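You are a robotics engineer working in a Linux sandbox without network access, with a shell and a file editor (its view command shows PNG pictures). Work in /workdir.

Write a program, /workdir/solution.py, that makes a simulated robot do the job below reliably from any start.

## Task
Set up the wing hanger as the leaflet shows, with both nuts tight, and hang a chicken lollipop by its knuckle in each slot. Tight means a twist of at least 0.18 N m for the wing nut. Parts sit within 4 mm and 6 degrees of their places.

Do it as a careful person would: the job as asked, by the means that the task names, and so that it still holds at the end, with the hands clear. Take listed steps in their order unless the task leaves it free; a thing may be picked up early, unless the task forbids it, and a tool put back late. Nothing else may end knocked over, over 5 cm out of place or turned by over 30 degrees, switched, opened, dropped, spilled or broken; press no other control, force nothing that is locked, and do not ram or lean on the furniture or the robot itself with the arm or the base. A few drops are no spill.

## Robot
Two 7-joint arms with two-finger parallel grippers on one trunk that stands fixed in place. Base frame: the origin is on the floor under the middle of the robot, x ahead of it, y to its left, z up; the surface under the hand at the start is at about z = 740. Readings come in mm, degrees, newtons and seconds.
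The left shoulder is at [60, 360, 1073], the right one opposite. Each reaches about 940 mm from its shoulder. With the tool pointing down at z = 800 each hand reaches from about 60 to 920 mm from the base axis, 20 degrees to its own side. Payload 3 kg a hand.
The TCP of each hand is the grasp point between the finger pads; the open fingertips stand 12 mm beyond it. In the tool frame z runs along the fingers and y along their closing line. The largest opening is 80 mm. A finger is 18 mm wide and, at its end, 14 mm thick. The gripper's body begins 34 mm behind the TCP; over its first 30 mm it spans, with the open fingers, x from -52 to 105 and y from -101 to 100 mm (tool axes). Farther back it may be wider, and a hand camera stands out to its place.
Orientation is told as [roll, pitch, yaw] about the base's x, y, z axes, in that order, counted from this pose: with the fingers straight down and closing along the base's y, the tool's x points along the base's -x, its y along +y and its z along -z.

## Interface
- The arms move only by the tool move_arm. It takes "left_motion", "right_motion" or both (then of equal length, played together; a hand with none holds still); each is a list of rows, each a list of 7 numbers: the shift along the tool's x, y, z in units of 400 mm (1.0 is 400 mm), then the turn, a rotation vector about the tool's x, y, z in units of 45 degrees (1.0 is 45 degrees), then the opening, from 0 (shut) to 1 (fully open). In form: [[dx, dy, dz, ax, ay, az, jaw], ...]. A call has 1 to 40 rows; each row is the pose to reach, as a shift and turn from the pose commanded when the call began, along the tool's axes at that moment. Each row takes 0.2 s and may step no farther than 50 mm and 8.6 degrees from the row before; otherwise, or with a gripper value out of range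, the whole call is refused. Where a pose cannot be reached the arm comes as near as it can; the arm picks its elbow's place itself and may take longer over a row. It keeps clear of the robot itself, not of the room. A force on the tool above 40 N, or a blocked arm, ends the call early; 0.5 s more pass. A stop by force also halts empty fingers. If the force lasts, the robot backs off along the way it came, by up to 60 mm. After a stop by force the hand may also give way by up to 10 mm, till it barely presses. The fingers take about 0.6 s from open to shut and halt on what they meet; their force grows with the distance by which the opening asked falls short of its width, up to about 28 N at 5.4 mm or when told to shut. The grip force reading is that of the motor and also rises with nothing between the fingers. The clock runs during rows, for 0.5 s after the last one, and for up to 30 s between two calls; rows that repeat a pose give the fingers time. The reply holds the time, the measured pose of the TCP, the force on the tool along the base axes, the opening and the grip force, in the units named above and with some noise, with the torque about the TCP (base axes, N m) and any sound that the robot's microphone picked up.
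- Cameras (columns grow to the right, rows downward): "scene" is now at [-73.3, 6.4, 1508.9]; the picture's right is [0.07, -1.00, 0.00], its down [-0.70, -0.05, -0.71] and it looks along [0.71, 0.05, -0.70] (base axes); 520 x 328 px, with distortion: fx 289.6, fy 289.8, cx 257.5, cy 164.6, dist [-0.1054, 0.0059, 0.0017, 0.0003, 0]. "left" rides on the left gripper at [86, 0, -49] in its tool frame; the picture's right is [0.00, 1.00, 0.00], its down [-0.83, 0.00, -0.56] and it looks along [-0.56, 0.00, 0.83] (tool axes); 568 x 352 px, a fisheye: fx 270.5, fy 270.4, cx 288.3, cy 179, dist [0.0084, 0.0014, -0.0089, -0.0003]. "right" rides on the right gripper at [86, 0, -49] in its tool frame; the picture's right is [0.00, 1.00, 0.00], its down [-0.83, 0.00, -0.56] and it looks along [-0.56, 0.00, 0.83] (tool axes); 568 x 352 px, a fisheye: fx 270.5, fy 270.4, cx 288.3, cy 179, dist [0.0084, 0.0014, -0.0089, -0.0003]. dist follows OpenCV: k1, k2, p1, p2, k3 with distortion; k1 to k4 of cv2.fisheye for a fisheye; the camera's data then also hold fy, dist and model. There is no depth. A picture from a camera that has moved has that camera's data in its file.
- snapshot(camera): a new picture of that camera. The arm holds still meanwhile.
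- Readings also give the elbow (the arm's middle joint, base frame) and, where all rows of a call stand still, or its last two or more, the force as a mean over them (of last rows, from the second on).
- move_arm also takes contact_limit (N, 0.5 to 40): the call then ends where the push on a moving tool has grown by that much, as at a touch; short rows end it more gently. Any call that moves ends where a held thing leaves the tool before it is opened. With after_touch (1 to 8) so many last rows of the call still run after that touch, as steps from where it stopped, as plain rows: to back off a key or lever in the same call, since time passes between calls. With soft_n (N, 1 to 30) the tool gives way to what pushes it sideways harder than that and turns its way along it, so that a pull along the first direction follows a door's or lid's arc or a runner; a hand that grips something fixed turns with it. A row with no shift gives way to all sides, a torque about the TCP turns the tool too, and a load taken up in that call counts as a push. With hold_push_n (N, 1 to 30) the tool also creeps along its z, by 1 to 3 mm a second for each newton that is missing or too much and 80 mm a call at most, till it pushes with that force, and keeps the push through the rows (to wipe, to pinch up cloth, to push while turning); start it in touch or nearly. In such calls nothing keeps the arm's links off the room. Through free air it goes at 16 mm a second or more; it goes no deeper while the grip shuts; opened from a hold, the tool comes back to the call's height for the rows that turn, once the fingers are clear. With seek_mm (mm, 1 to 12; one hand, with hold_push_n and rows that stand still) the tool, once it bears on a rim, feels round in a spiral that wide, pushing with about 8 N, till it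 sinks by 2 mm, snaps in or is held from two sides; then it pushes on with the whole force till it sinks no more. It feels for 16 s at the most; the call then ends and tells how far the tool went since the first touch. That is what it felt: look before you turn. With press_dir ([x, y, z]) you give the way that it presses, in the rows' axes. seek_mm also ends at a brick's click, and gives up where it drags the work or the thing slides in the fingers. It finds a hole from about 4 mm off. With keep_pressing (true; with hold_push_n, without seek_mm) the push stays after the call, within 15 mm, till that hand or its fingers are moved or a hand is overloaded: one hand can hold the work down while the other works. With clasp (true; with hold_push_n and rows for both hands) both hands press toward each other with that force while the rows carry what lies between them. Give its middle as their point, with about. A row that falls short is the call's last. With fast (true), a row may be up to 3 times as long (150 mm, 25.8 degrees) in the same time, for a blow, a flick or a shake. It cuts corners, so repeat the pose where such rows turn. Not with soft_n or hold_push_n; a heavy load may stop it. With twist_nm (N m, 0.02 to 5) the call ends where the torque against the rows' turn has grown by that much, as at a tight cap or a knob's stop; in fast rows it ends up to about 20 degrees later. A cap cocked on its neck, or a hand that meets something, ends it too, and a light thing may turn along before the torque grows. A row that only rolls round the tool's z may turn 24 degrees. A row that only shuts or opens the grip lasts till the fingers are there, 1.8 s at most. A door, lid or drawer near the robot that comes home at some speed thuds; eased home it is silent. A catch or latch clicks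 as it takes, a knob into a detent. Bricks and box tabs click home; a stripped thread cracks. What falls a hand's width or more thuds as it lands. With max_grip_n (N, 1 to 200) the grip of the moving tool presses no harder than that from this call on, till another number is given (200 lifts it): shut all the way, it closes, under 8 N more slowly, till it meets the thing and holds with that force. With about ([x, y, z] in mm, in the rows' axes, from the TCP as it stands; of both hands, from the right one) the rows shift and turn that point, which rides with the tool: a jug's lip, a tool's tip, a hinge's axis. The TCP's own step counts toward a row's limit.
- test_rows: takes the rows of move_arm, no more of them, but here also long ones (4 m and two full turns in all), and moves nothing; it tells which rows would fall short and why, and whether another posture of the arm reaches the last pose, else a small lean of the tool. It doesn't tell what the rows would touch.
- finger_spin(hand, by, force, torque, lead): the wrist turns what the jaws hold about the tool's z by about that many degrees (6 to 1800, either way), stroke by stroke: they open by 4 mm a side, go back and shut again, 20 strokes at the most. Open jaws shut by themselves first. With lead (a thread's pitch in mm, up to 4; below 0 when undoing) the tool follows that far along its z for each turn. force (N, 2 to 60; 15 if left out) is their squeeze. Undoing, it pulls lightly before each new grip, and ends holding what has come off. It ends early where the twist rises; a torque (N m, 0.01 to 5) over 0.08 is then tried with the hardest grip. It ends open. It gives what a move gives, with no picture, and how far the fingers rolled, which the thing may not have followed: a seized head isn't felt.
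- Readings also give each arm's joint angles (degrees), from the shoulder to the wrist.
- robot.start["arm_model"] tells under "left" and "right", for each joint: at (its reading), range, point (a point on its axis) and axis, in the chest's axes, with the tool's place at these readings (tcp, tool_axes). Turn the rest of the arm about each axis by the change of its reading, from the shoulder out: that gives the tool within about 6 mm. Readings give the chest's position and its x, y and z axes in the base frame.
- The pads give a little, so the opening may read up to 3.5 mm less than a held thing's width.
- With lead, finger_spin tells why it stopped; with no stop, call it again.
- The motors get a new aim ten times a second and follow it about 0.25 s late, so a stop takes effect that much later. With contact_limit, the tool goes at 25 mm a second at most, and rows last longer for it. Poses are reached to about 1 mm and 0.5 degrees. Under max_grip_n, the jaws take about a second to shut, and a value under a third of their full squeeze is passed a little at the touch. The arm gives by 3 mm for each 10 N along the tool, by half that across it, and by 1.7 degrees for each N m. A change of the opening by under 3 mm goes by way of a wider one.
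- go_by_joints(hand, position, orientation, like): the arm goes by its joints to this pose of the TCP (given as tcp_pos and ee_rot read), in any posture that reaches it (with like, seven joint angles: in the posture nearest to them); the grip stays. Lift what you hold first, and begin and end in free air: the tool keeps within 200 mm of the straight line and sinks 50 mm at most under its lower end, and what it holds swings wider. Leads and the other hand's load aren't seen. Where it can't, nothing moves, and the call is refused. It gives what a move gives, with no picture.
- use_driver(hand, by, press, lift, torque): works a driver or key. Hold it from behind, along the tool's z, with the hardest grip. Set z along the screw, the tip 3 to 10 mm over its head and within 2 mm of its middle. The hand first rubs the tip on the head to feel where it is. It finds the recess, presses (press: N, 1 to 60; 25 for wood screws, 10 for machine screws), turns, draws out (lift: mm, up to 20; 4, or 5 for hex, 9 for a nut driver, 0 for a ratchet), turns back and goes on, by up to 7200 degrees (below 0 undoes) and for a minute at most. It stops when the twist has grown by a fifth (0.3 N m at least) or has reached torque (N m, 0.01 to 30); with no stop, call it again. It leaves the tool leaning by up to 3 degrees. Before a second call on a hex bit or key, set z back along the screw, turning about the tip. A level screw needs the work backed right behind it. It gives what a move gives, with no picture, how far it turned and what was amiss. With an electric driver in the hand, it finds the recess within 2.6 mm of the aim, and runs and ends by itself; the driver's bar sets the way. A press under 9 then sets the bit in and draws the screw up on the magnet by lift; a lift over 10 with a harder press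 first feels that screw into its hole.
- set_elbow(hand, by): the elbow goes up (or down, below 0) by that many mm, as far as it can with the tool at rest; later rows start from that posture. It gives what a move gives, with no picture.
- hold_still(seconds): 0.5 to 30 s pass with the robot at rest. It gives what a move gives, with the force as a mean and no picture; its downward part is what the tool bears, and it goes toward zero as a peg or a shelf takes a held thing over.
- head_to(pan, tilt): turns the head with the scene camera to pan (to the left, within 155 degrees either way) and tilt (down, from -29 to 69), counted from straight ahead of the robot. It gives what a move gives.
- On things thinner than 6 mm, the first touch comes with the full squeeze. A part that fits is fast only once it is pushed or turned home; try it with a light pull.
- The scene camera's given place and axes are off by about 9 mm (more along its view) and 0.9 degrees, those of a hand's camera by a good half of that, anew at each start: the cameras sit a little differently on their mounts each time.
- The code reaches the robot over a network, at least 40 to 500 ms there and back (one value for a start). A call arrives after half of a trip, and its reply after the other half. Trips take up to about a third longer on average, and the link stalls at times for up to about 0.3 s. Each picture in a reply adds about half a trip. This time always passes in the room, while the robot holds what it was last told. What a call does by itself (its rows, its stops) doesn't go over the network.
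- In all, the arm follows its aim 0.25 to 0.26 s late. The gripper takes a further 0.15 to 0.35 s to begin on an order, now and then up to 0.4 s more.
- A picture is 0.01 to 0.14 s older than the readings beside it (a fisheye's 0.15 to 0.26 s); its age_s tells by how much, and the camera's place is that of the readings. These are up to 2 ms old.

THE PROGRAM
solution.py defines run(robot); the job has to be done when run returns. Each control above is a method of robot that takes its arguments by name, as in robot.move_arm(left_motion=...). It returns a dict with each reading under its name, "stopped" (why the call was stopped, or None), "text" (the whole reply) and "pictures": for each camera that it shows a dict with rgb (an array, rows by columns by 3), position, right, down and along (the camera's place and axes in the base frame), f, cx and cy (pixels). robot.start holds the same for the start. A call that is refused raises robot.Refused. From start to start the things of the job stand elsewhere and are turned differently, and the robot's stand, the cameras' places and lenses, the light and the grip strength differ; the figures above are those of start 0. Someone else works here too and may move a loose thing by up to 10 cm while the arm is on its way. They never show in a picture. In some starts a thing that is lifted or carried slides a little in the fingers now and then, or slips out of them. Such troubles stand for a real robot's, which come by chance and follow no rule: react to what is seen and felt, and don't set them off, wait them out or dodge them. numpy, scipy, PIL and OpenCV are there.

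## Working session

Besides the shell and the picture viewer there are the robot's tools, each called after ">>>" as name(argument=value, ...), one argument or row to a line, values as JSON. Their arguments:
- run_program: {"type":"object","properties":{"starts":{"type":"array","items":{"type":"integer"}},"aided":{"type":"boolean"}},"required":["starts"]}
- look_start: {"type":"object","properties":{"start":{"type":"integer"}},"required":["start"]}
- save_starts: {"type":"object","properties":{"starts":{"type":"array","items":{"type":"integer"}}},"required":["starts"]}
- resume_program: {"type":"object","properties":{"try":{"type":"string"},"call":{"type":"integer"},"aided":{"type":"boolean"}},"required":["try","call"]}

Start 0 reads:
time: 0.0
left_tcp_pos: [516.8, 275.1, 1047.3]
left_ee_rot: [0.0, 0.0, 0.0]
left_ft_force: [-1.0, 0.9, -0.2]
left_ft_torque: [0.0, -0.01, 0.01]
left_finger_gap: 80.1
left_finger_force: 0.1
left_joint angles: [4.9, -12.6, 5.5, 136.3, 1.4, 56.3, 9.4]
left_elbow: [69.0, 351.0, 1398.5]
right_tcp_pos: [487.8, -242.1, 992.4]
right_ee_rot: [0.0, 0.0, 0.0]
right_ft_force: [-0.9, 0.0, 1.0]
right_ft_torque: [0.01, 0.0, -0.01]
right_finger_gap: 80.3
right_finger_force: 0.0
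right_joint angles: [7.4, -11.7, 8.1, 144.2, 2.2, 47.3, 13.8]
right_elbow: [73.2, -346.3, 1396.5]
chest position: [-0.1, 0.1, 1073.0]
chest axes: [[1.0, 0.0, 0.0], [0.0, 1.0, 0.0], [0.0, 0.0, 1.0]]
head pan, tilt: [4.1, 44.4]
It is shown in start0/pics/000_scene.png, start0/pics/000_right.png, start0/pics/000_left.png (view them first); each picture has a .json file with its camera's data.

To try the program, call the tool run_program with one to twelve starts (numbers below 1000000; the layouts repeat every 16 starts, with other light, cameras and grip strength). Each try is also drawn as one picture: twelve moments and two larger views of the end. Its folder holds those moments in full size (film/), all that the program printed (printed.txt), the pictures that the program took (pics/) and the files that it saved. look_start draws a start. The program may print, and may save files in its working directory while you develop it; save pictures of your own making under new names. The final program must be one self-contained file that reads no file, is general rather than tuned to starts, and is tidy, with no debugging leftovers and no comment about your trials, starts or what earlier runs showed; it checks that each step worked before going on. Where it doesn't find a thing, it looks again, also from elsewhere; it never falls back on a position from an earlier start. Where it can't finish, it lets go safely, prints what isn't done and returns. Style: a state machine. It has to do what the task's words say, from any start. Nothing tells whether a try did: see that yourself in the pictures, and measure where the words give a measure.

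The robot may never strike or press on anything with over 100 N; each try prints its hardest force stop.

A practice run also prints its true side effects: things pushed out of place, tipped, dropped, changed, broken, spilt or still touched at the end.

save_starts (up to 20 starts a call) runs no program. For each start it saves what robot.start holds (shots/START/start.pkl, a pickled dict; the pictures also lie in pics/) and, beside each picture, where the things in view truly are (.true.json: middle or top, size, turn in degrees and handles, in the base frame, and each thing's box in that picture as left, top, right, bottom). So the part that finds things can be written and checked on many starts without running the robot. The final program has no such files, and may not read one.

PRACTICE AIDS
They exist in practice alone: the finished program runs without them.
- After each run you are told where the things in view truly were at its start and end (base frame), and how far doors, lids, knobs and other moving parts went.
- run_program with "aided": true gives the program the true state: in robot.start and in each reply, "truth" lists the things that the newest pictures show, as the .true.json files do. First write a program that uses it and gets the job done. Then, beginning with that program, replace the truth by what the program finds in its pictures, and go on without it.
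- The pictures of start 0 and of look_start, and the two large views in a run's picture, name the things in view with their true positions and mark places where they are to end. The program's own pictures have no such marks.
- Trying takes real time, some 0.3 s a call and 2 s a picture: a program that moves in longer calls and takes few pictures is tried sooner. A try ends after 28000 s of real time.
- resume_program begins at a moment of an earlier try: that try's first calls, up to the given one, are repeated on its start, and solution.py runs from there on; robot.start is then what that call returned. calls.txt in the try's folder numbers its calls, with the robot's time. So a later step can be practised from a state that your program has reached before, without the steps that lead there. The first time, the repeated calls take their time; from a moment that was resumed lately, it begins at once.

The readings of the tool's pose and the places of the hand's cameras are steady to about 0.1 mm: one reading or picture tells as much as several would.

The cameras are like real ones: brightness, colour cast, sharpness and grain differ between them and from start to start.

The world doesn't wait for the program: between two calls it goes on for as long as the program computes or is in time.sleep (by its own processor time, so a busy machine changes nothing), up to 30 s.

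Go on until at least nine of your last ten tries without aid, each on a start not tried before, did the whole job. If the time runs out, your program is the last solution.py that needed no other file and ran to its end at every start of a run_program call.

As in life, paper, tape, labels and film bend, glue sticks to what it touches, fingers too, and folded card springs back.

```bash
cd /workdir; ls -laR . | head -50; for f in start0/pics/*.json; do echo $f; cat $f; echo; done; nproc; free -g; python3 -c "import cv2, scipy, numpy; print(cv2.__version__, scipy.__version__, numpy.__version__)"
```

```text
.:
total 16
drwxr-xr-x  4 agent agent 4096 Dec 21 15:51 .
drwxr-xr-x 22 root  root  4096 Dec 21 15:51 ..
drwxr-xr-x  2 agent agent 4096 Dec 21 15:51 pics
drwxr-xr-x  3 agent agent 4096 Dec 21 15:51 start0

./pics:
total 8
drwxr-xr-x 2 agent agent 4096 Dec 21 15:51 .
drwxr-xr-x 4 agent agent 4096 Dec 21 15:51 ..

./start0:
total 12
drwxr-xr-x 3 agent agent 4096 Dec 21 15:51 .
drwxr-xr-x 4 agent agent 4096 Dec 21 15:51 ..
drwxr-xr-x 2 agent agent 4096 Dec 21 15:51 pics

./start0/pics:
total 772
drwxr-xr-x 2 agent agent   4096 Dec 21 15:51 .
drwxr-xr-x 3 agent agent   4096 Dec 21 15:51 ..
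-rw-r--r-- 1 agent agent    269 Jan  1  1970 000_left.json
-rw-r--r-- 1 agent agent 256913 Jan  1  1970 000_left.png
-rw-r--r-- 1 agent agent    271 Jan  1  1970 000_right.json
-rw-r--r-- 1 agent agent 266406 Jan  1  1970 000_right.png
-rw-r--r-- 1 agent agent    269 Jan  1  1970 000_scene.json
-rw-r--r-- 1 agent agent 238434 Jan  1  1970 000_scene.png
start0/pics/000_left.json
{"position": [430.6, 275.1, 1097.3], "right": [-0.0012, 1.0, 0.0004], "down": [0.8268, 0.0008, 0.5625], "along": [0.5625, 0.001, -0.8268], "f": 270.5, "cx": 288.3, "cy": 179.0, "fy": 270.4, "dist": [0.0084, 0.0014, -0.0089, -0.0003], "model": "fisheye", "age_s": 0.196}
start0/pics/000_right.json
{"position": [401.7, -242.1, 1042.1], "right": [-0.0012, 1.0, -0.0001], "down": [0.8269, 0.001, 0.5624], "along": [0.5624, 0.0006, -0.8269], "f": 270.5, "cx": 288.3, "cy": 179.0, "fy": 270.4, "dist": [0.0084, 0.0014, -0.0089, -0.0003], "model": "fisheye", "age_s": 0.207}
start0/pics/000_scene.json
{"position": [-73.3, 6.4, 1508.9], "right": [0.0706, -0.9975, 0.0], "down": [-0.6983, -0.0494, -0.7141], "along": [0.7123, 0.0504, -0.7], "f": 289.6, "cx": 257.5, "cy": 164.6, "fy": 289.8, "dist": [-0.1054, 0.0059, 0.0017, 0.0003, 0], "model": "radial", "age_s": 0.027}
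2
               total        used        free      shared  buff/cache   available
Mem:               3           0           3           0           0           3
Swap:              0           0           0
4.12.0 1.16.1 2.3.5
```

View /workdir/start0/pics/000_scene.png

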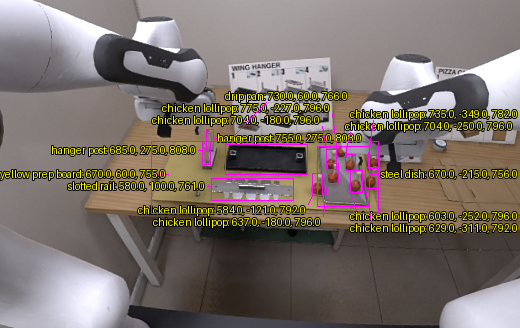

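View /workdir/start0/pics/000_right.png

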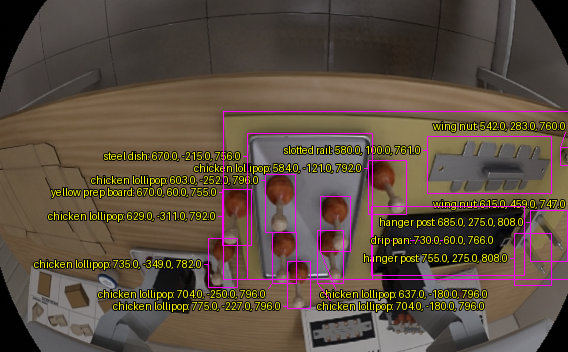

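View /workdir/start0/pics/000_left.png

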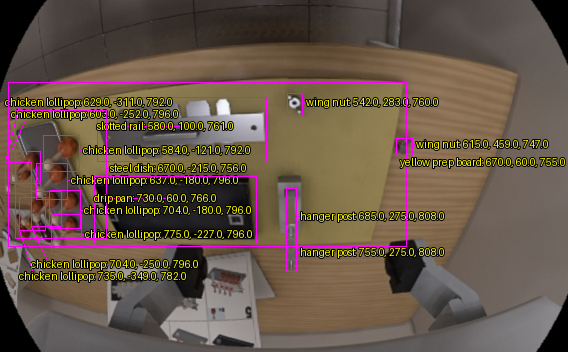

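>>> save_starts(
  starts=[0,1,2,3,4,5,6,7,8,9,10,11,12,13,14,15],
)

```text
shots/0: start.pkl, pics/000_scene.true.json, pics/000_right.true.json, pics/000_left.true.json
shots/1: start.pkl, pics/000_scene.true.json, pics/000_right.true.json, pics/000_left.true.json
shots/2: start.pkl, pics/000_scene.true.json, pics/000_right.true.json, pics/000_left.true.json
shots/3: start.pkl, pics/000_scene.true.json, pics/000_right.true.json, pics/000_left.true.json
shots/4: start.pkl, pics/000_scene.true.json, pics/000_right.true.json, pics/000_left.true.json
shots/5: start.pkl, pics/000_scene.true.json, pics/000_right.true.json, pics/000_left.true.json
shots/6: start.pkl, pics/000_scene.true.json, pics/000_right.true.json, pics/000_left.true.json
shots/7: start.pkl, pics/000_scene.true.json, pics/000_right.true.json, pics/000_left.true.json
shots/8: start.pkl, pics/000_scene.true.json, pics/000_right.true.json, pics/000_left.true.json
shots/9: start.pkl, pics/000_scene.true.json, pics/000_right.true.json, pics/000_left.true.json
shots/10: start.pkl, pics/000_scene.true.json, pics/000_right.true.json, pics/000_left.true.json
shots/11: start.pkl, pics/000_scene.true.json, pics/000_right.true.json, pics/000_left.true.json
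shots/12: start.pkl, pics/000_scene.true.json, pics/000_right.true.json, pics/000_left.true.json
shots/13: start.pkl, pics/000_scene.true.json, pics/000_right.true.json, pics/000_left.true.json
shots/14: start.pkl, pics/000_scene.true.json, pics/000_right.true.json, pics/000_left.true.json
shots/15: start.pkl, pics/000_scene.true.json, pics/000_right.true.json, pics/000_left.true.json
```

>>> look_start(
  start=1,
)

```text
time: 0.0
left_tcp_pos: [627.9, 129.3, 993.8]
left_ee_rot: [0.0, 0.0, 0.0]
left_ft_force: [0.4, -0.2, -0.3]
left_ft_torque: [-0.01, 0.02, 0.02]
left_finger_gap: 80.1
left_finger_force: 0.0
left_joint angles: [17.8, 15.6, 4.6, 109.7, -1.5, 54.7, 23.1]
left_elbow: [214.6, 303.5, 1357.2]
right_tcp_pos: [480.5, -289.5, 1020.6]
right_ee_rot: [0.0, 0.0, 0.0]
right_ft_force: [-0.3, -1.0, 0.3]
right_ft_torque: [0.0, 0.04, -0.03]
right_finger_gap: 79.9
right_finger_force: 0.0
right_joint angles: [4.8, -17.3, 4.7, 145.3, 1.8, 52.0, 8.1]
right_elbow: [46.7, -356.0, 1398.0]
chest position: [-0.1, -0.0, 1073.2]
chest axes: [[1.0, 0.0004, 0.0], [-0.0004, 1.0, 0.0], [0.0, 0.0, 1.0]]
head pan, tilt: [-8.6, 52.6]
pictures: runs/002_start1/pics/000_scene.png, runs/002_start1/pics/000_right.png, runs/002_start1/pics/000_left.png
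```

```bash
cd /workdir; ls shots/0 shots/0/pics; cat shots/0/pics/000_scene.true.json; echo; python3 -c "
import pickle
d=pickle.load(open('shots/0/start.pkl','rb'))
for k,v in d.items():
    if k!='pictures': print(k, repr(v))
for k,v in d['pictures'].items():
    print(k, {a:(b if a!='rgb' else b.shape) for a,b in v.items()})
"; pip list 2>/dev/null
```

```text
shots/0:
pics
start.pkl

shots/0/pics:
000_left.json
000_left.png
000_left.true.json
000_right.json
000_right.png
000_right.true.json
000_scene.json
000_scene.png
000_scene.true.json
{"time_s": 0.0, "things": [{"name": "hanger post", "centre": [685.0, 275.0, 808.0], "size": [14.0, 14.0, 117.0], "yaw": -90.0, "tilt": 0, "foot_top_z": [750.0, 867.0], "box": [202, 141, 210, 164]}, {"name": "hanger post", "centre": [755.0, 275.0, 808.0], "size": [14.0, 14.0, 117.0], "yaw": -90.0, "tilt": 0, "foot_top_z": [750.0, 867.0], "box": [206, 129, 213, 151]}, {"name": "slotted rail", "centre": [580.0, 100.0, 761.0], "size": [280.0, 90.0, 22.0], "yaw": -90.0, "tilt": 0, "foot_top_z": [750.0, 772.0], "box": [211, 178, 293, 200]}, {"name": "chicken lollipop", "centre": [603.0, -252.0, 796.0], "size": [36.0, 36.0, 84.0], "yaw": 78.0, "tilt": 0, "foot_top_z": [754.0, 838.0], "box": [350, 170, 362, 192]}, {"name": "chicken lollipop", "centre": [629.0, -311.0, 792.0], "size": [36.0, 36.0, 84.0], "yaw": 30.0, "tilt": 0, "foot_top_z": [750.0, 834.0], "box": [365, 167, 378, 188]}, {"name": "chicken lollipop", "centre": [704.0, -250.0, 796.0], "size": [36.0, 36.0, 84.0], "yaw": -90.0, "tilt": 0, "foot_top_z": [754.0, 838.0], "box": [345, 154, 355, 170]}, {"name": "chicken lollipop", "centre": [735.0, -349.0, 782.0], "size": [36.0, 36.0, 84.0], "yaw": -114.0, "tilt": 0, "foot_top_z": [740.0, 824.0], "box": [368, 155, 379, 168]}, {"name":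 "chicken lollipop", "centre": [584.0, -121.0, 792.0], "size": [36.0, 36.0, 84.0], "yaw": -141.0, "tilt": 0, "foot_top_z": [750.0, 834.0], "box": [312, 173, 322, 195]}, {"name": "chicken lollipop", "centre": [637.0, -180.0, 796.0], "size": [36.0, 36.0, 84.0], "yaw": -90.0, "tilt": 0, "foot_top_z": [754.0, 838.0], "box": [327, 163, 338, 183]}, {"name": "chicken lollipop", "centre": [704.0, -180.0, 796.0], "size": [36.0, 36.0, 84.0], "yaw": -90.0, "tilt": 0, "foot_top_z": [754.0, 838.0], "box": [326, 149, 336, 169]}, {"name": "chicken lollipop", "centre": [775.0, -227.0, 796.0], "size": [36.0, 36.0, 84.0], "yaw": -87.0, "tilt": 0, "foot_top_z": [754.0, 838.0], "box": [336, 146, 346, 157]}, {"name": "wing nut", "centre": [542.0, 283.0, 760.0], "size": [32.0, 16.0, 20.0], "yaw": -149.0, "tilt": 0, "foot_top_z": [750.0, 770.0]}, {"name": "wing nut", "centre": [615.0, 459.0, 747.0], "size": [32.0, 16.0, 20.0], "yaw": 179.0, "tilt": 96, "foot_top_z": [734.0, 759.0]}, {"name": "steel dish", "centre": [670.0, -215.0, 756.0], "size": [150.0, 280.0, 12.0], "yaw": -90.0, "tilt": 0, "foot_top_z": [750.0, 762.0], "box": [317, 146, 369, 206]}, {"name": "yellow prep board", "centre": [670.0, 60.0, 755.0], "size": [760.0, 320.0, 30.0], "yaw": -90.0, "tilt": 0, "foot_top_z": [740.0, 770.0], "box": [151, 141, 378, 213]}, {"name": "drip pan", "centre": [730.0, 60.0, 766.0], "size": [300.0, 130.0, 32.0], "yaw": -90.0, "tilt": 0, "foot_top_z": [750.0, 782.0], "box": [225, 144, 307, 174]}]}
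stopped None
text 'time: 0.0\nleft_tcp_pos: [516.8, 275.1, 1047.3]\nleft_ee_rot: [0.0, 0.0, 0.0]\nleft_ft_force: [-1.0, 0.9, -0.2]\nleft_ft_torque: [0.0, -0.01, 0.01]\nleft_finger_gap: 80.1\nleft_finger_force: 0.1\nleft_joint angles: [4.9, -12.6, 5.5, 136.3, 1.4, 56.3, 9.4]\nleft_elbow: [69.0, 351.0, 1398.5]\nright_tcp_pos: [487.8, -242.1, 992.4]\nright_ee_rot: [0.0, 0.0, 0.0]\nright_ft_force: [-0.9, 0.0, 1.0]\nright_ft_torque: [0.01, 0.0, -0.01]\nright_finger_gap: 80.3\nright_finger_force: 0.0\nright_joint angles: [7.4, -11.7, 8.1, 144.2, 2.2, 47.3, 13.8]\nright_elbow: [73.2, -346.3, 1396.5]\nchest position: [-0.1, 0.1, 1073.0]\nchest axes: [[1.0, 0.0, 0.0], [0.0, 1.0, 0.0], [0.0, 0.0, 1.0]]\nhead pan, tilt: [4.1, 44.4]'
time 0.0
left_tcp_pos [516.8, 275.1, 1047.3]
left_ee_rot [0.0, 0.0, 0.0]
left_ft_force [-1.0, 0.9, -0.2]
left_ft_torque [0.0, -0.01, 0.01]
left_finger_gap 80.1
left_finger_force 0.1
left_joint angles [4.9, -12.6, 5.5, 136.3, 1.4, 56.3, 9.4]
left_elbow [69.0, 351.0, 1398.5]
right_tcp_pos [487.8, -242.1, 992.4]
right_ee_rot [0.0, 0.0, 0.0]
right_ft_force [-0.9, 0.0, 1.0]
right_ft_torque [0.01, 0.0, -0.01]
right_finger_gap 80.3
right_finger_force 0.0
right_joint angles [7.4, -11.7, 8.1, 144.2, 2.2, 47.3, 13.8]
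right_elbow [73.2, -346.3, 1396.5]
chest position [-0.1, 0.1, 1073.0]
chest axes [[1.0, 0.0, 0.0], [0.0, 1.0, 0.0], [0.0, 0.0, 1.0]]
head pan, tilt [4.1, 44.4]
arm_model {'left': {'at': [4.88, -12.65, 5.46, 136.34, 1.44, 56.26, 9.42], 'range': [[-164.0, 164.0], [-99.0, 99.0], [-164.0, 164.0], [6.0, 174.0], [-164.0, 164.0], [-33.0, 179.0], [-209.0, 119.0]], 'point': [[60.0, 360.0, 0.0], [60.0, 360.0, 0.0], [-8.9, 365.9, 308.3], [70.2, 351.2, 326.3], [430.1, 289.5, 181.6], [430.1, 289.5, 181.6], [516.9, 275.1, 74.6]], 'axis': [[0.0, 0.0, -1.0], [0.0851, 0.9964, 0.0], [0.2182, -0.0186, -0.9757], [0.1773, 0.9839, 0.0208], [-0.8203, 0.136, 0.5555], [0.1636, 0.9865, 0.0], [0.0001, 0.0, 1.0]], 'slides': [False, False, False, False, False, False, False], 'tcp': [516.9, 275.1, -25.4], 'tool_axes': [[-1.0, -0.0001, 0.0001], [-0.0001, 1.0, 0.0], [-0.0001, 0.0, -1.0]]}, 'right': {'at': [7.37, -11.67, 8.06, 144.24, 2.21, 47.33, 13.75], 'range': [[-164.0, 164.0], [-99.0, 99.0], [-164.0, 164.0], [6.0, 174.0], [-164.0, 164.0], [-33.0, 179.0], [-209.0, 119.0]], 'point': [[60.0, -360.0, 0.0], [60.0, -360.0, 0.0], [-3.4, -368.2, 309.5], [74.5, -346.5, 326.0], [402.2, -262.9, 126.4], [402.2, -262.9, 126.4], [487.7, -242.0, 19.4]], 'axis': [[0.0, 0.0, 1.0], [-0.1282, 0.9917, 0.0], [-0.2006, -0.0259, 0.9793], [-0.263, 0.9644, -0.0283], [0.7142, 0.1749, -0.6777], [-0.2378, 0.9713, 0.0], [0.0, 0.0, -1.0]], 'slides': [False, False, False, False, False, False, False], 'tcp': [487.7, -242.0, -80.6], 'tool_axes': [[-1.0, -0.0001, 0.0], [-0.0001, 1.0, 0.0], [0.0, 0.0, -1.0]]}}
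scene {'position': array([ -73.3,    6.4, 1508.9]), 'right': array([ 0.0706, -0.9975,  0.    ]), 'down': array([-0.6983, -0.0494, -0.7141]), 'along': array([ 0.7123,  0.0504, -0.7   ]), 'f': 289.6, 'cx': 257.5, 'cy': 164.6, 'fy': 289.8, 'dist': array([-0.1054,  0.0059,  0.0017,  0.0003,  0.    ]), 'model': 'radial', 'age_s': 0.027, 'rgb': (328, 520, 3)}
right {'position': array([ 401.7, -242.1, 1042.1]), 'right': array([-1.2e-03,  1.0e+00, -1.0e-04]), 'down': array([0.8269, 0.001 , 0.5624]), 'along': array([ 5.624e-01,  6.000e-04, -8.269e-01]), 'f': 270.5, 'cx': 288.3, 'cy': 179.0, 'fy': 270.4, 'dist': array([ 0.0084,  0.0014, -0.0089, -0.0003]), 'model': 'fisheye', 'age_s': 0.207, 'rgb': (352, 568, 3)}
left {'position': array([ 430.6,  275.1, 1097.3]), 'right': array([-1.2e-03,  1.0e+00,  4.0e-04]), 'down': array([8.268e-01, 8.000e-04, 5.625e-01]), 'along': array([ 0.5625,  0.001 , -0.8268]), 'f': 270.5, 'cx': 288.3, 'cy': 179.0, 'fy': 270.4, 'dist': array([ 0.0084,  0.0014, -0.0089, -0.0003]), 'model': 'fisheye', 'age_s': 0.196, 'rgb': (352, 568, 3)}
```

View /workdir/runs/002_start1/pics/000_scene.png

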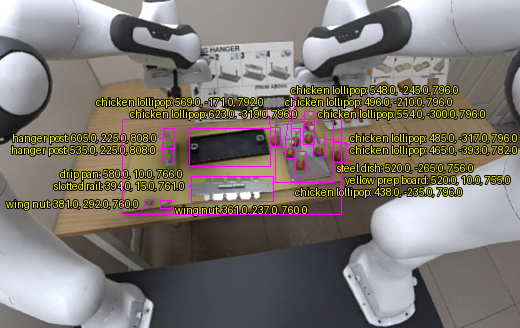

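```bash
cd /workdir; mkdir -p v; cat > tab.py <<'E'
import json,pickle,sys
for s in range(16):
    th={}
    for c in ['scene','left','right']:
        for t in json.load(open(f'shots/{s}/pics/000_{c}.true.json'))['things']:
            th[(t['name'],tuple(t['centre']))]=t
    d=pickle.load(open(f'shots/{s}/start.pkl','rb'))
    print('START',s,d['left_tcp_pos'],d['right_tcp_pos'],d['head pan, tilt'])
    lol=[]
    for k in sorted(th):
        t=th[k]
        if t['name'].startswith('chicken'): lol.append((tuple(int(x) for x in t['centre']),t['tilt'])); continue
        print('  ',t['name'],t['centre'],t['size'],t['yaw'],t['tilt'])
    print('   lol',len(lol),lol)
E
python3 tab.py; python3 -c "
from PIL import Image
for c in ['scene','left','right']:
    im=Image.open(f'shots/0/pics/000_{c}.png'); im.resize((im.width*3,im.height*3),Image.LANCZOS).save(f'v/s0_{c}.png')
"
```

```text
START 0 [516.8, 275.1, 1047.3] [487.8, -242.1, 992.4] [4.1, 44.4]
   drip pan [730.0, 60.0, 766.0] [300.0, 130.0, 32.0] -90.0 0
   hanger post [685.0, 275.0, 808.0] [14.0, 14.0, 117.0] -90.0 0
   hanger post [755.0, 275.0, 808.0] [14.0, 14.0, 117.0] -90.0 0
   slotted rail [580.0, 100.0, 761.0] [280.0, 90.0, 22.0] -90.0 0
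   steel dish [670.0, -215.0, 756.0] [150.0, 280.0, 12.0] -90.0 0
   wing nut [542.0, 283.0, 760.0] [32.0, 16.0, 20.0] -149.0 0
   wing nut [615.0, 459.0, 747.0] [32.0, 16.0, 20.0] 179.0 96
   yellow prep board [670.0, 60.0, 755.0] [760.0, 320.0, 30.0] -90.0 0
   lol 8 [((584, -121, 792), 0), ((603, -252, 796), 0), ((629, -311, 792), 0), ((637, -180, 796), 0), ((704, -250, 796), 0), ((704, -180, 796), 0), ((735, -349, 782), 0), ((775, -227, 796), 0)]
START 1 [627.9, 129.3, 993.8] [480.5, -289.5, 1020.6] [-8.6, 52.6]
   drip pan [580.0, 10.0, 766.0] [300.0, 130.0, 32.0] -90.0 0
   hanger post [535.0, 225.0, 808.0] [14.0, 14.0, 117.0] -90.0 0
   hanger post [605.0, 225.0, 808.0] [14.0, 14.0, 117.0] -90.0 0
   slotted rail [394.0, 15.0, 761.0] [280.0, 90.0, 22.0] -97.0 0
   steel dish [520.0, -265.0, 756.0] [150.0, 280.0, 12.0] -90.0 0
   wing nut [361.0, 237.0, 760.0] [32.0, 16.0, 20.0] -61.0 0
   wing nut [381.0, 292.0, 760.0] [32.0, 16.0, 20.0] -83.0 0
   yellow prep board [520.0, 10.0, 755.0] [760.0, 320.0, 30.0] -90.0 0
   lol 8 [((438, -235, 796), 0), ((465, -393, 782), 0), ((485, -317, 796), 0), ((496, -210, 796), 0), ((548, -245, 796), 0), ((554, -300, 796), 0), ((569, -171, 792), 0), ((623, -319, 796), 0)]
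START 2 [479.6, 73.6, 1009.6] [517.2, -367.1, 1020.3] [-4.9, 46.8]
   drip pan [680.0, -40.0, 766.0] [300.0, 130.0, 32.0] -90.0 0
   hanger post [635.0, 175.0, 808.0] [14.0, 14.0, 117.0] -90.0 0
   hanger post [705.0, 175.0, 808.0] [14.0, 14.0, 117.0] -90.0 0
   slotted rail [522.0, -42.0, 761.0] [280.0, 90.0, 22.0] 86.0 0
   steel dish [620.0, -315.0, 756.0] [150.0, 280.0, 12.0] -90.0 0
   wing nut [461.0, 263.0, 760.0] [32.0, 16.0, 20.0] 24.0 0
   wing nut [514.0, 159.0, 760.0] [32.0, 16.0, 20.0] -160.0 0
   yellow prep board [620.0, -40.0, 755.0] [760.0, 320.0, 30.0] -90.0 0
   lol 8 [((501, -444, 782), 0), ((520, -280, 796), 0), ((587, -280, 796), 0), ((605, -512, 754), 99), ((648, -222, 792), 0), ((654, -350, 796), 0), ((706, -283, 796), 0), ((902, -427, 754), 99)]
START 3 [536.7, 128.4, 1000.3] [621.4, -302.7, 1060.1] [-1.0, 45.3]
   drip pan [730.0, 10.0, 766.0] [300.0, 130.0, 32.0] -90.0 0
   hanger post [685.0, 225.0, 808.0] [14.0, 14.0, 117.0] -90.0 0
   hanger post [755.0, 225.0, 808.0] [14.0, 14.0, 117.0] -90.0 0
   slotted rail [580.0, 50.0, 761.0] [280.0, 90.0, 22.0] -90.0 0
   steel dish [670.0, -265.0, 756.0] [150.0, 280.0, 12.0] -90.0 0
   wing nut [494.0, 287.0, 750.0] [32.0, 16.0, 20.0] -84.0 0
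   wing nut [536.0, 263.0, 760.0] [32.0, 16.0, 20.0] 1.0 0
   yellow prep board [670.0, 10.0, 755.0] [760.0, 320.0, 30.0] -90.0 0
   lol 8 [((569, -230, 796), 0), ((574, -362, 792), 0), ((599, -156, 792), 0), ((637, -300, 796), 0), ((684, -220, 796), 0), ((715, -358, 792), 0), ((760, -272, 796), 0), ((787, -361, 792), 0)]
START 4 [659.5, 183.5, 1081.9] [571.9, -387.5, 1094.6] [-14.0, 45.8]
   drip pan [730.0, -90.0, 766.0] [300.0, 130.0, 32.0] -90.0 0
   hanger post [685.0, 125.0, 808.0] [14.0, 14.0, 117.0] -90.0 0
   hanger post [755.0, 125.0, 808.0] [14.0, 14.0, 117.0] -90.0 0
   slotted rail [580.0, -50.0, 761.0] [280.0, 90.0, 22.0] -90.0 0
   steel dish [670.0, -365.0, 756.0] [150.0, 280.0, 12.0] -90.0 0
   wing nut [538.0, 131.0, 760.0] [32.0, 16.0, 20.0] -65.0 0
   wing nut [583.0, 172.0, 760.0] [32.0, 16.0, 20.0] 145.0 0
   yellow prep board [670.0, -90.0, 755.0] [760.0, 320.0, 30.0] -90.0 0
   lol 8 [((490, -309, 782), 0), ((575, -389, 796), 0), ((599, -555, 754), 99), ((637, -330, 796), 0), ((704, -330, 796), 0), ((716, -401, 796), 0), ((771, -400, 796), 0), ((771, -330, 796), 0)]
START 5 [515.4, 174.0, 1092.3] [538.1, -272.0, 1090.6] [1.9, 52.6]
   drip pan [580.0, 60.0, 766.0] [300.0, 130.0, 32.0] -90.0 0
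   hanger post [535.0, 275.0, 808.0] [14.0, 14.0, 117.0] -90.0 0
   hanger post [605.0, 275.0, 808.0] [14.0, 14.0, 117.0] -90.0 0
   slotted rail [393.0, 52.0, 761.0] [280.0, 90.0, 22.0] -109.0 0
   steel dish [520.0, -215.0, 756.0] [150.0, 280.0, 12.0] -90.0 0
   wing nut [465.0, 392.0, 760.0] [32.0, 16.0, 20.0] -55.0 0
   wing nut [468.0, 302.0, 760.0] [32.0, 16.0, 20.0] 73.0 0
   yellow prep board [520.0, 60.0, 755.0] [760.0, 320.0, 30.0] -90.0 0
   lol 8 [((407, -165, 796), 0), ((421, -402, 754), 98), ((487, -180, 796), 0), ((539, -345, 782), 0), ((554, -180, 796), 0), ((581, -239, 796), 0), ((597, -311, 792), 0), ((621, -180, 796), 0)]
START 6 [642.1, 196.4, 1080.3] [499.5, -310.6, 1043.7] [-6.7, 47.8]
   drip pan [680.0, -40.0, 766.0] [300.0, 130.0, 32.0] -90.0 0
   hanger post [635.0, 175.0, 808.0] [14.0, 14.0, 117.0] -90.0 0
   hanger post [705.0, 175.0, 808.0] [14.0, 14.0, 117.0] -90.0 0
   slotted rail [530.0, 0.0, 761.0] [280.0, 90.0, 22.0] -90.0 0
   steel dish [620.0, -315.0, 756.0] [150.0, 280.0, 12.0] -90.0 0
   wing nut [469.0, 333.0, 760.0] [32.0, 16.0, 20.0] -89.0 0
   wing nut [471.0, 222.0, 760.0] [32.0, 16.0, 20.0] -20.0 0
   yellow prep board [620.0, -40.0, 755.0] [760.0, 320.0, 30.0] -90.0 0
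   lol 8 [((441, -334, 782), 0), ((520, -280, 796), 0), ((573, -221, 792), 0), ((580, -311, 796), 0), ((628, -212, 792), 0), ((654, -350, 796), 0), ((721, -350, 796), 0), ((721, -280, 796), 0)]
START 7 [605.9, 169.5, 1029.7] [537.8, -332.8, 1090.2] [4.1, 46.1]
   drip pan [730.0, 10.0, 766.0] [300.0, 130.0, 32.0] -90.0 0
   hanger post [685.0, 225.0, 808.0] [14.0, 14.0, 117.0] -90.0 0
   hanger post [755.0, 225.0, 808.0] [14.0, 14.0, 117.0] -90.0 0
   slotted rail [580.0, 50.0, 761.0] [280.0, 90.0, 22.0] -90.0 0
   steel dish [670.0, -265.0, 756.0] [150.0, 280.0, 12.0] -90.0 0
   wing nut [545.0, 362.0, 760.0] [32.0, 16.0, 20.0] 124.0 0
   wing nut [615.0, 294.0, 760.0] [32.0, 16.0, 20.0] -69.0 0
   yellow prep board [670.0, 10.0, 755.0] [760.0, 320.0, 30.0] -90.0 0
   lol 8 [((525, -171, 792), 0), ((550, -304, 796), 0), ((637, -300, 796), 0), ((637, -230, 796), 0), ((704, -300, 796), 0), ((704, -230, 796), 0), ((758, -284, 796), 0), ((760, -362, 792), 0)]
START 8 [601.5, 242.0, 1027.0] [569.2, -250.1, 992.3] [2.1, 47.3]
   drip pan [680.0, 60.0, 766.0] [300.0, 130.0, 32.0] -90.0 0
   hanger post [635.0, 275.0, 808.0] [14.0, 14.0, 117.0] -90.0 0
   hanger post [705.0, 275.0, 808.0] [14.0, 14.0, 117.0] -90.0 0
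   slotted rail [530.0, 100.0, 761.0] [280.0, 90.0, 22.0] -90.0 0
   steel dish [620.0, -215.0, 756.0] [150.0, 280.0, 12.0] -90.0 0
   wing nut [424.0, 278.0, 750.0] [32.0, 16.0, 20.0] 81.0 0
   wing nut [570.0, 381.0, 760.0] [32.0, 16.0, 20.0] -168.0 0
   yellow prep board [620.0, 60.0, 755.0] [760.0, 320.0, 30.0] -90.0 0
   lol 8 [((440, -234, 782), 0), ((503, -206, 796), 0), ((587, -250, 796), 0), ((587, -120, 792), 0), ((654, -250, 796), 0), ((654, -180, 796), 0), ((721, -180, 796), 0), ((734, -333, 788), 3)]
START 9 [611.1, 204.6, 1030.2] [528.6, -292.4, 1001.0] [-0.6, 48.7]
   drip pan [630.0, 10.0, 766.0] [300.0, 130.0, 32.0] -90.0 0
   hanger post [585.0, 225.0, 808.0] [14.0, 14.0, 117.0] -90.0 0
   hanger post [655.0, 225.0, 808.0] [14.0, 14.0, 117.0] -90.0 0
   slotted rail [447.0, 72.0, 761.0] [280.0, 90.0, 22.0] -75.0 0
   steel dish [570.0, -265.0, 756.0] [150.0, 280.0, 12.0] -90.0 0
   wing nut [395.0, 268.0, 750.0] [32.0, 16.0, 20.0] -89.0 0
   wing nut [470.0, 414.0, 747.0] [32.0, 16.0, 20.0] 180.0 96
   yellow prep board [570.0, 10.0, 755.0] [760.0, 320.0, 30.0] -90.0 0
   lol 8 [((440, -170, 792), 0), ((470, -300, 796), 0), ((522, -154, 792), 0), ((527, -303, 796), 0), ((604, -300, 796), 0), ((604, -230, 796), 0), ((662, -281, 796), 0), ((729, -248, 792), 0)]
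START 10 [517.0, 172.5, 1005.2] [533.1, -197.6, 1000.1] [1.7, 50.6]
   drip pan [580.0, 60.0, 766.0] [300.0, 130.0, 32.0] -90.0 0
   hanger post [535.0, 275.0, 808.0] [14.0, 14.0, 117.0] -90.0 0
   hanger post [605.0, 275.0, 808.0] [14.0, 14.0, 117.0] -90.0 0
   slotted rail [430.0, 100.0, 761.0] [280.0, 90.0, 22.0] -90.0 0
   steel dish [520.0, -215.0, 756.0] [150.0, 280.0, 12.0] -90.0 0
   wing nut [393.0, 307.0, 760.0] [32.0, 16.0, 20.0] -79.0 0
   wing nut [455.0, 339.0, 760.0] [32.0, 16.0, 20.0] -159.0 0
   yellow prep board [520.0, 60.0, 755.0] [760.0, 320.0, 30.0] -90.0 0
   lol 8 [((412, -308, 792), 0), ((420, -180, 796), 0), ((487, -180, 796), 0), ((499, -310, 792), 0), ((559, -222, 796), 0), ((588, -398, 754), 99), ((621, -250, 796), 0), ((621, -180, 796), 0)]
START 11 [603.6, 229.2, 1028.8] [558.8, -209.8, 1023.9] [7.1, 45.9]
   drip pan [730.0, 60.0, 766.0] [300.0, 130.0, 32.0] -90.0 0
   hanger post [685.0, 275.0, 808.0] [14.0, 14.0, 117.0] -90.0 0
   hanger post [755.0, 275.0, 808.0] [14.0, 14.0, 117.0] -90.0 0
   slotted rail [580.0, 100.0, 761.0] [280.0, 90.0, 22.0] -90.0 0
   steel dish [670.0, -215.0, 756.0] [150.0, 280.0, 12.0] -90.0 0
   wing nut [535.0, 275.0, 760.0] [32.0, 16.0, 20.0] 136.0 0
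   wing nut [547.0, 380.0, 760.0] [32.0, 16.0, 20.0] 85.0 0
   yellow prep board [670.0, 60.0, 755.0] [760.0, 320.0, 30.0] -90.0 0
   lol 8 [((526, -100, 792), 0), ((581, -204, 796), 0), ((637, -180, 796), 0), ((644, -266, 796), 0), ((687, -171, 796), 0), ((704, -250, 796), 0), ((788, -267, 796), 0), ((790, -169, 796), 0)]
START 12 [571.6, 227.5, 1042.2] [595.8, -327.6, 1006.1] [-3.7, 52.3]
   brown drumette [670.0, -438.0, 758.0] [82.0, 36.0, 28.0] -176.0 0
   hanger post [535.0, 225.0, 808.0] [14.0, 14.0, 117.0] -90.0 0
   hanger post [605.0, 225.0, 808.0] [14.0, 14.0, 117.0] -90.0 0
   slotted rail [430.0, 50.0, 761.0] [280.0, 90.0, 22.0] -90.0 0
   steel dish [520.0, -265.0, 756.0] [150.0, 280.0, 12.0] -90.0 0
   wing nut [350.0, 363.0, 750.0] [32.0, 16.0, 20.0] 124.0 0
   wing nut [388.0, 258.0, 760.0] [32.0, 16.0, 20.0] -74.0 0
   yellow drumette [670.0, -499.0, 759.0] [82.0, 37.0, 29.0] -2.0 0
   lol 8 [((397, -146, 792), 0), ((428, -282, 796), 0), ((475, -149, 792), 0), ((487, -300, 796), 0), ((541, -247, 796), 0), ((544, -427, 754), 99), ((554, -300, 796), 0), ((633, -248, 796), 0)]
START 13 [580.5, 112.8, 1030.8] [452.4, -341.2, 1091.5] [-8.9, 44.9]
   drip pan [730.0, -40.0, 766.0] [300.0, 130.0, 32.0] -90.0 0
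   hanger post [685.0, 175.0, 808.0] [14.0, 14.0, 117.0] -90.0 0
   hanger post [755.0, 175.0, 808.0] [14.0, 14.0, 117.0] -90.0 0
   slotted rail [580.0, 0.0, 761.0] [280.0, 90.0, 22.0] -90.0 0
   steel dish [670.0, -315.0, 756.0] [150.0, 280.0, 12.0] -90.0 0
   wing nut [559.0, 170.0, 760.0] [32.0, 16.0, 20.0] -152.0 0
   wing nut [619.0, 301.0, 760.0] [32.0, 16.0, 20.0] 35.0 0
   yellow prep board [670.0, -40.0, 755.0] [760.0, 320.0, 30.0] -90.0 0
   lol 8 [((569, -280, 796), 0), ((573, -520, 754), 99), ((573, -370, 796), 0), ((636, -305, 796), 0), ((677, -410, 792), 0), ((695, -344, 796), 0), ((778, -418, 792), 0), ((788, -298, 796), 0)]
START 14 [565.9, 232.5, 986.7] [451.2, -268.5, 1091.4] [-5.4, 48.9]
   drip pan [680.0, 10.0, 766.0] [300.0, 130.0, 32.0] -90.0 0
   hanger post [635.0, 225.0, 808.0] [14.0, 14.0, 117.0] -90.0 0
   hanger post [705.0, 225.0, 808.0] [14.0, 14.0, 117.0] -90.0 0
   slotted rail [530.0, 50.0, 761.0] [280.0, 90.0, 22.0] -90.0 0
   steel dish [620.0, -265.0, 756.0] [150.0, 280.0, 12.0] -90.0 0
   wing nut [443.0, 223.0, 747.0] [32.0, 16.0, 20.0] 89.0 96
   wing nut [461.0, 373.0, 760.0] [32.0, 16.0, 20.0] 110.0 0
   yellow prep board [620.0, 10.0, 755.0] [760.0, 320.0, 30.0] -90.0 0
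   lol 8 [((503, -295, 796), 0), ((512, -170, 792), 0), ((561, -367, 792), 0), ((600, -272, 796), 0), ((654, -230, 796), 0), ((667, -394, 782), 0), ((749, -358, 792), 0), ((866, -235, 754), 99)]
START 15 [533.2, 255.6, 1023.1] [502.0, -175.9, 1038.7] [11.7, 46.8]
   drip pan [680.0, 110.0, 766.0] [300.0, 130.0, 32.0] -90.0 0
   hanger post [635.0, 325.0, 808.0] [14.0, 14.0, 117.0] -90.0 0
   hanger post [705.0, 325.0, 808.0] [14.0, 14.0, 117.0] -90.0 0
   slotted rail [534.0, 246.0, 761.0] [280.0, 90.0, 22.0] -99.0 0
   steel dish [620.0, -165.0, 756.0] [150.0, 280.0, 12.0] -90.0 0
   wing nut [488.0, 427.0, 760.0] [32.0, 16.0, 20.0] 32.0 0
   wing nut [544.0, 506.0, 747.0] [32.0, 16.0, 20.0] 174.0 96
   yellow prep board [620.0, 110.0, 755.0] [760.0, 320.0, 30.0] -90.0 0
   lol 8 [((516, -111, 796), 0), ((519, -200, 796), 0), ((586, -200, 796), 0), ((618, -68, 792), 0), ((653, -200, 796), 0), ((654, -130, 796), 0), ((720, -130, 796), 0), ((871, -184, 754), 98)]
```

View /workdir/v/s0_scene.png

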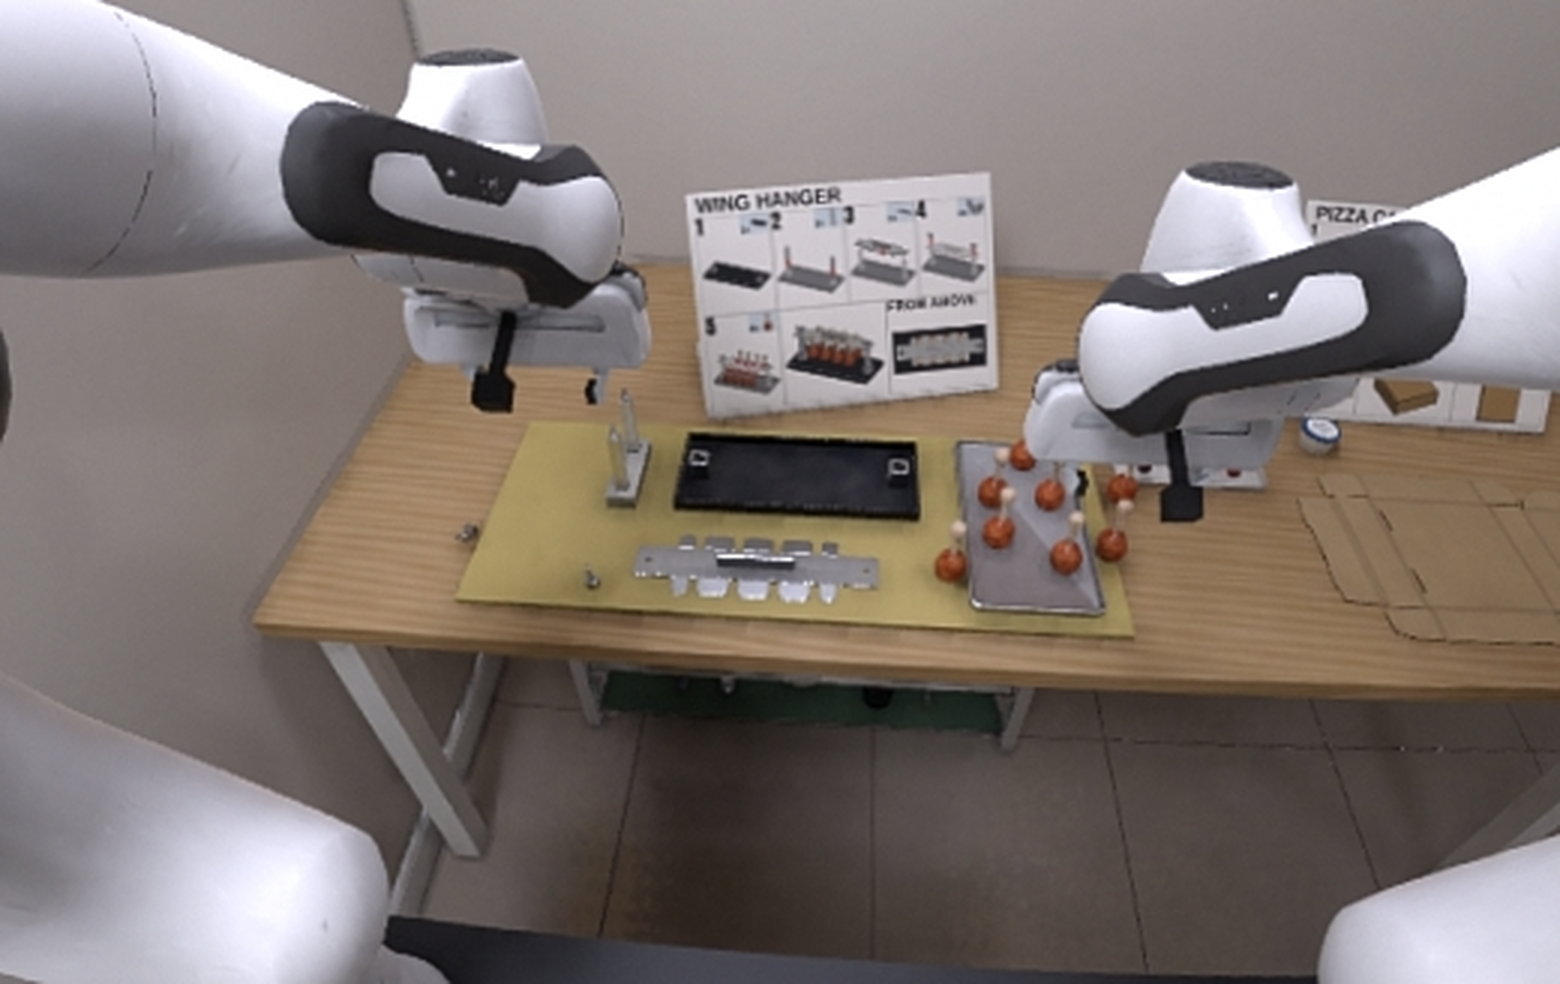

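```bash
cd /workdir; python3 -c "
from PIL import Image
for g in range(2):
    W=Image.new('RGB',(1600,1600))
    for i in range(8):
        s=g*8+i
        im=Image.open(f'shots/{s}/pics/000_scene.png').crop((60,40,460,240)).resize((800,400),Image.LANCZOS)
        W.paste(im,((i%2)*800,(i//2)*400))
    W.save(f'v/all{g}.png')
"
```

```text
(no output)
```

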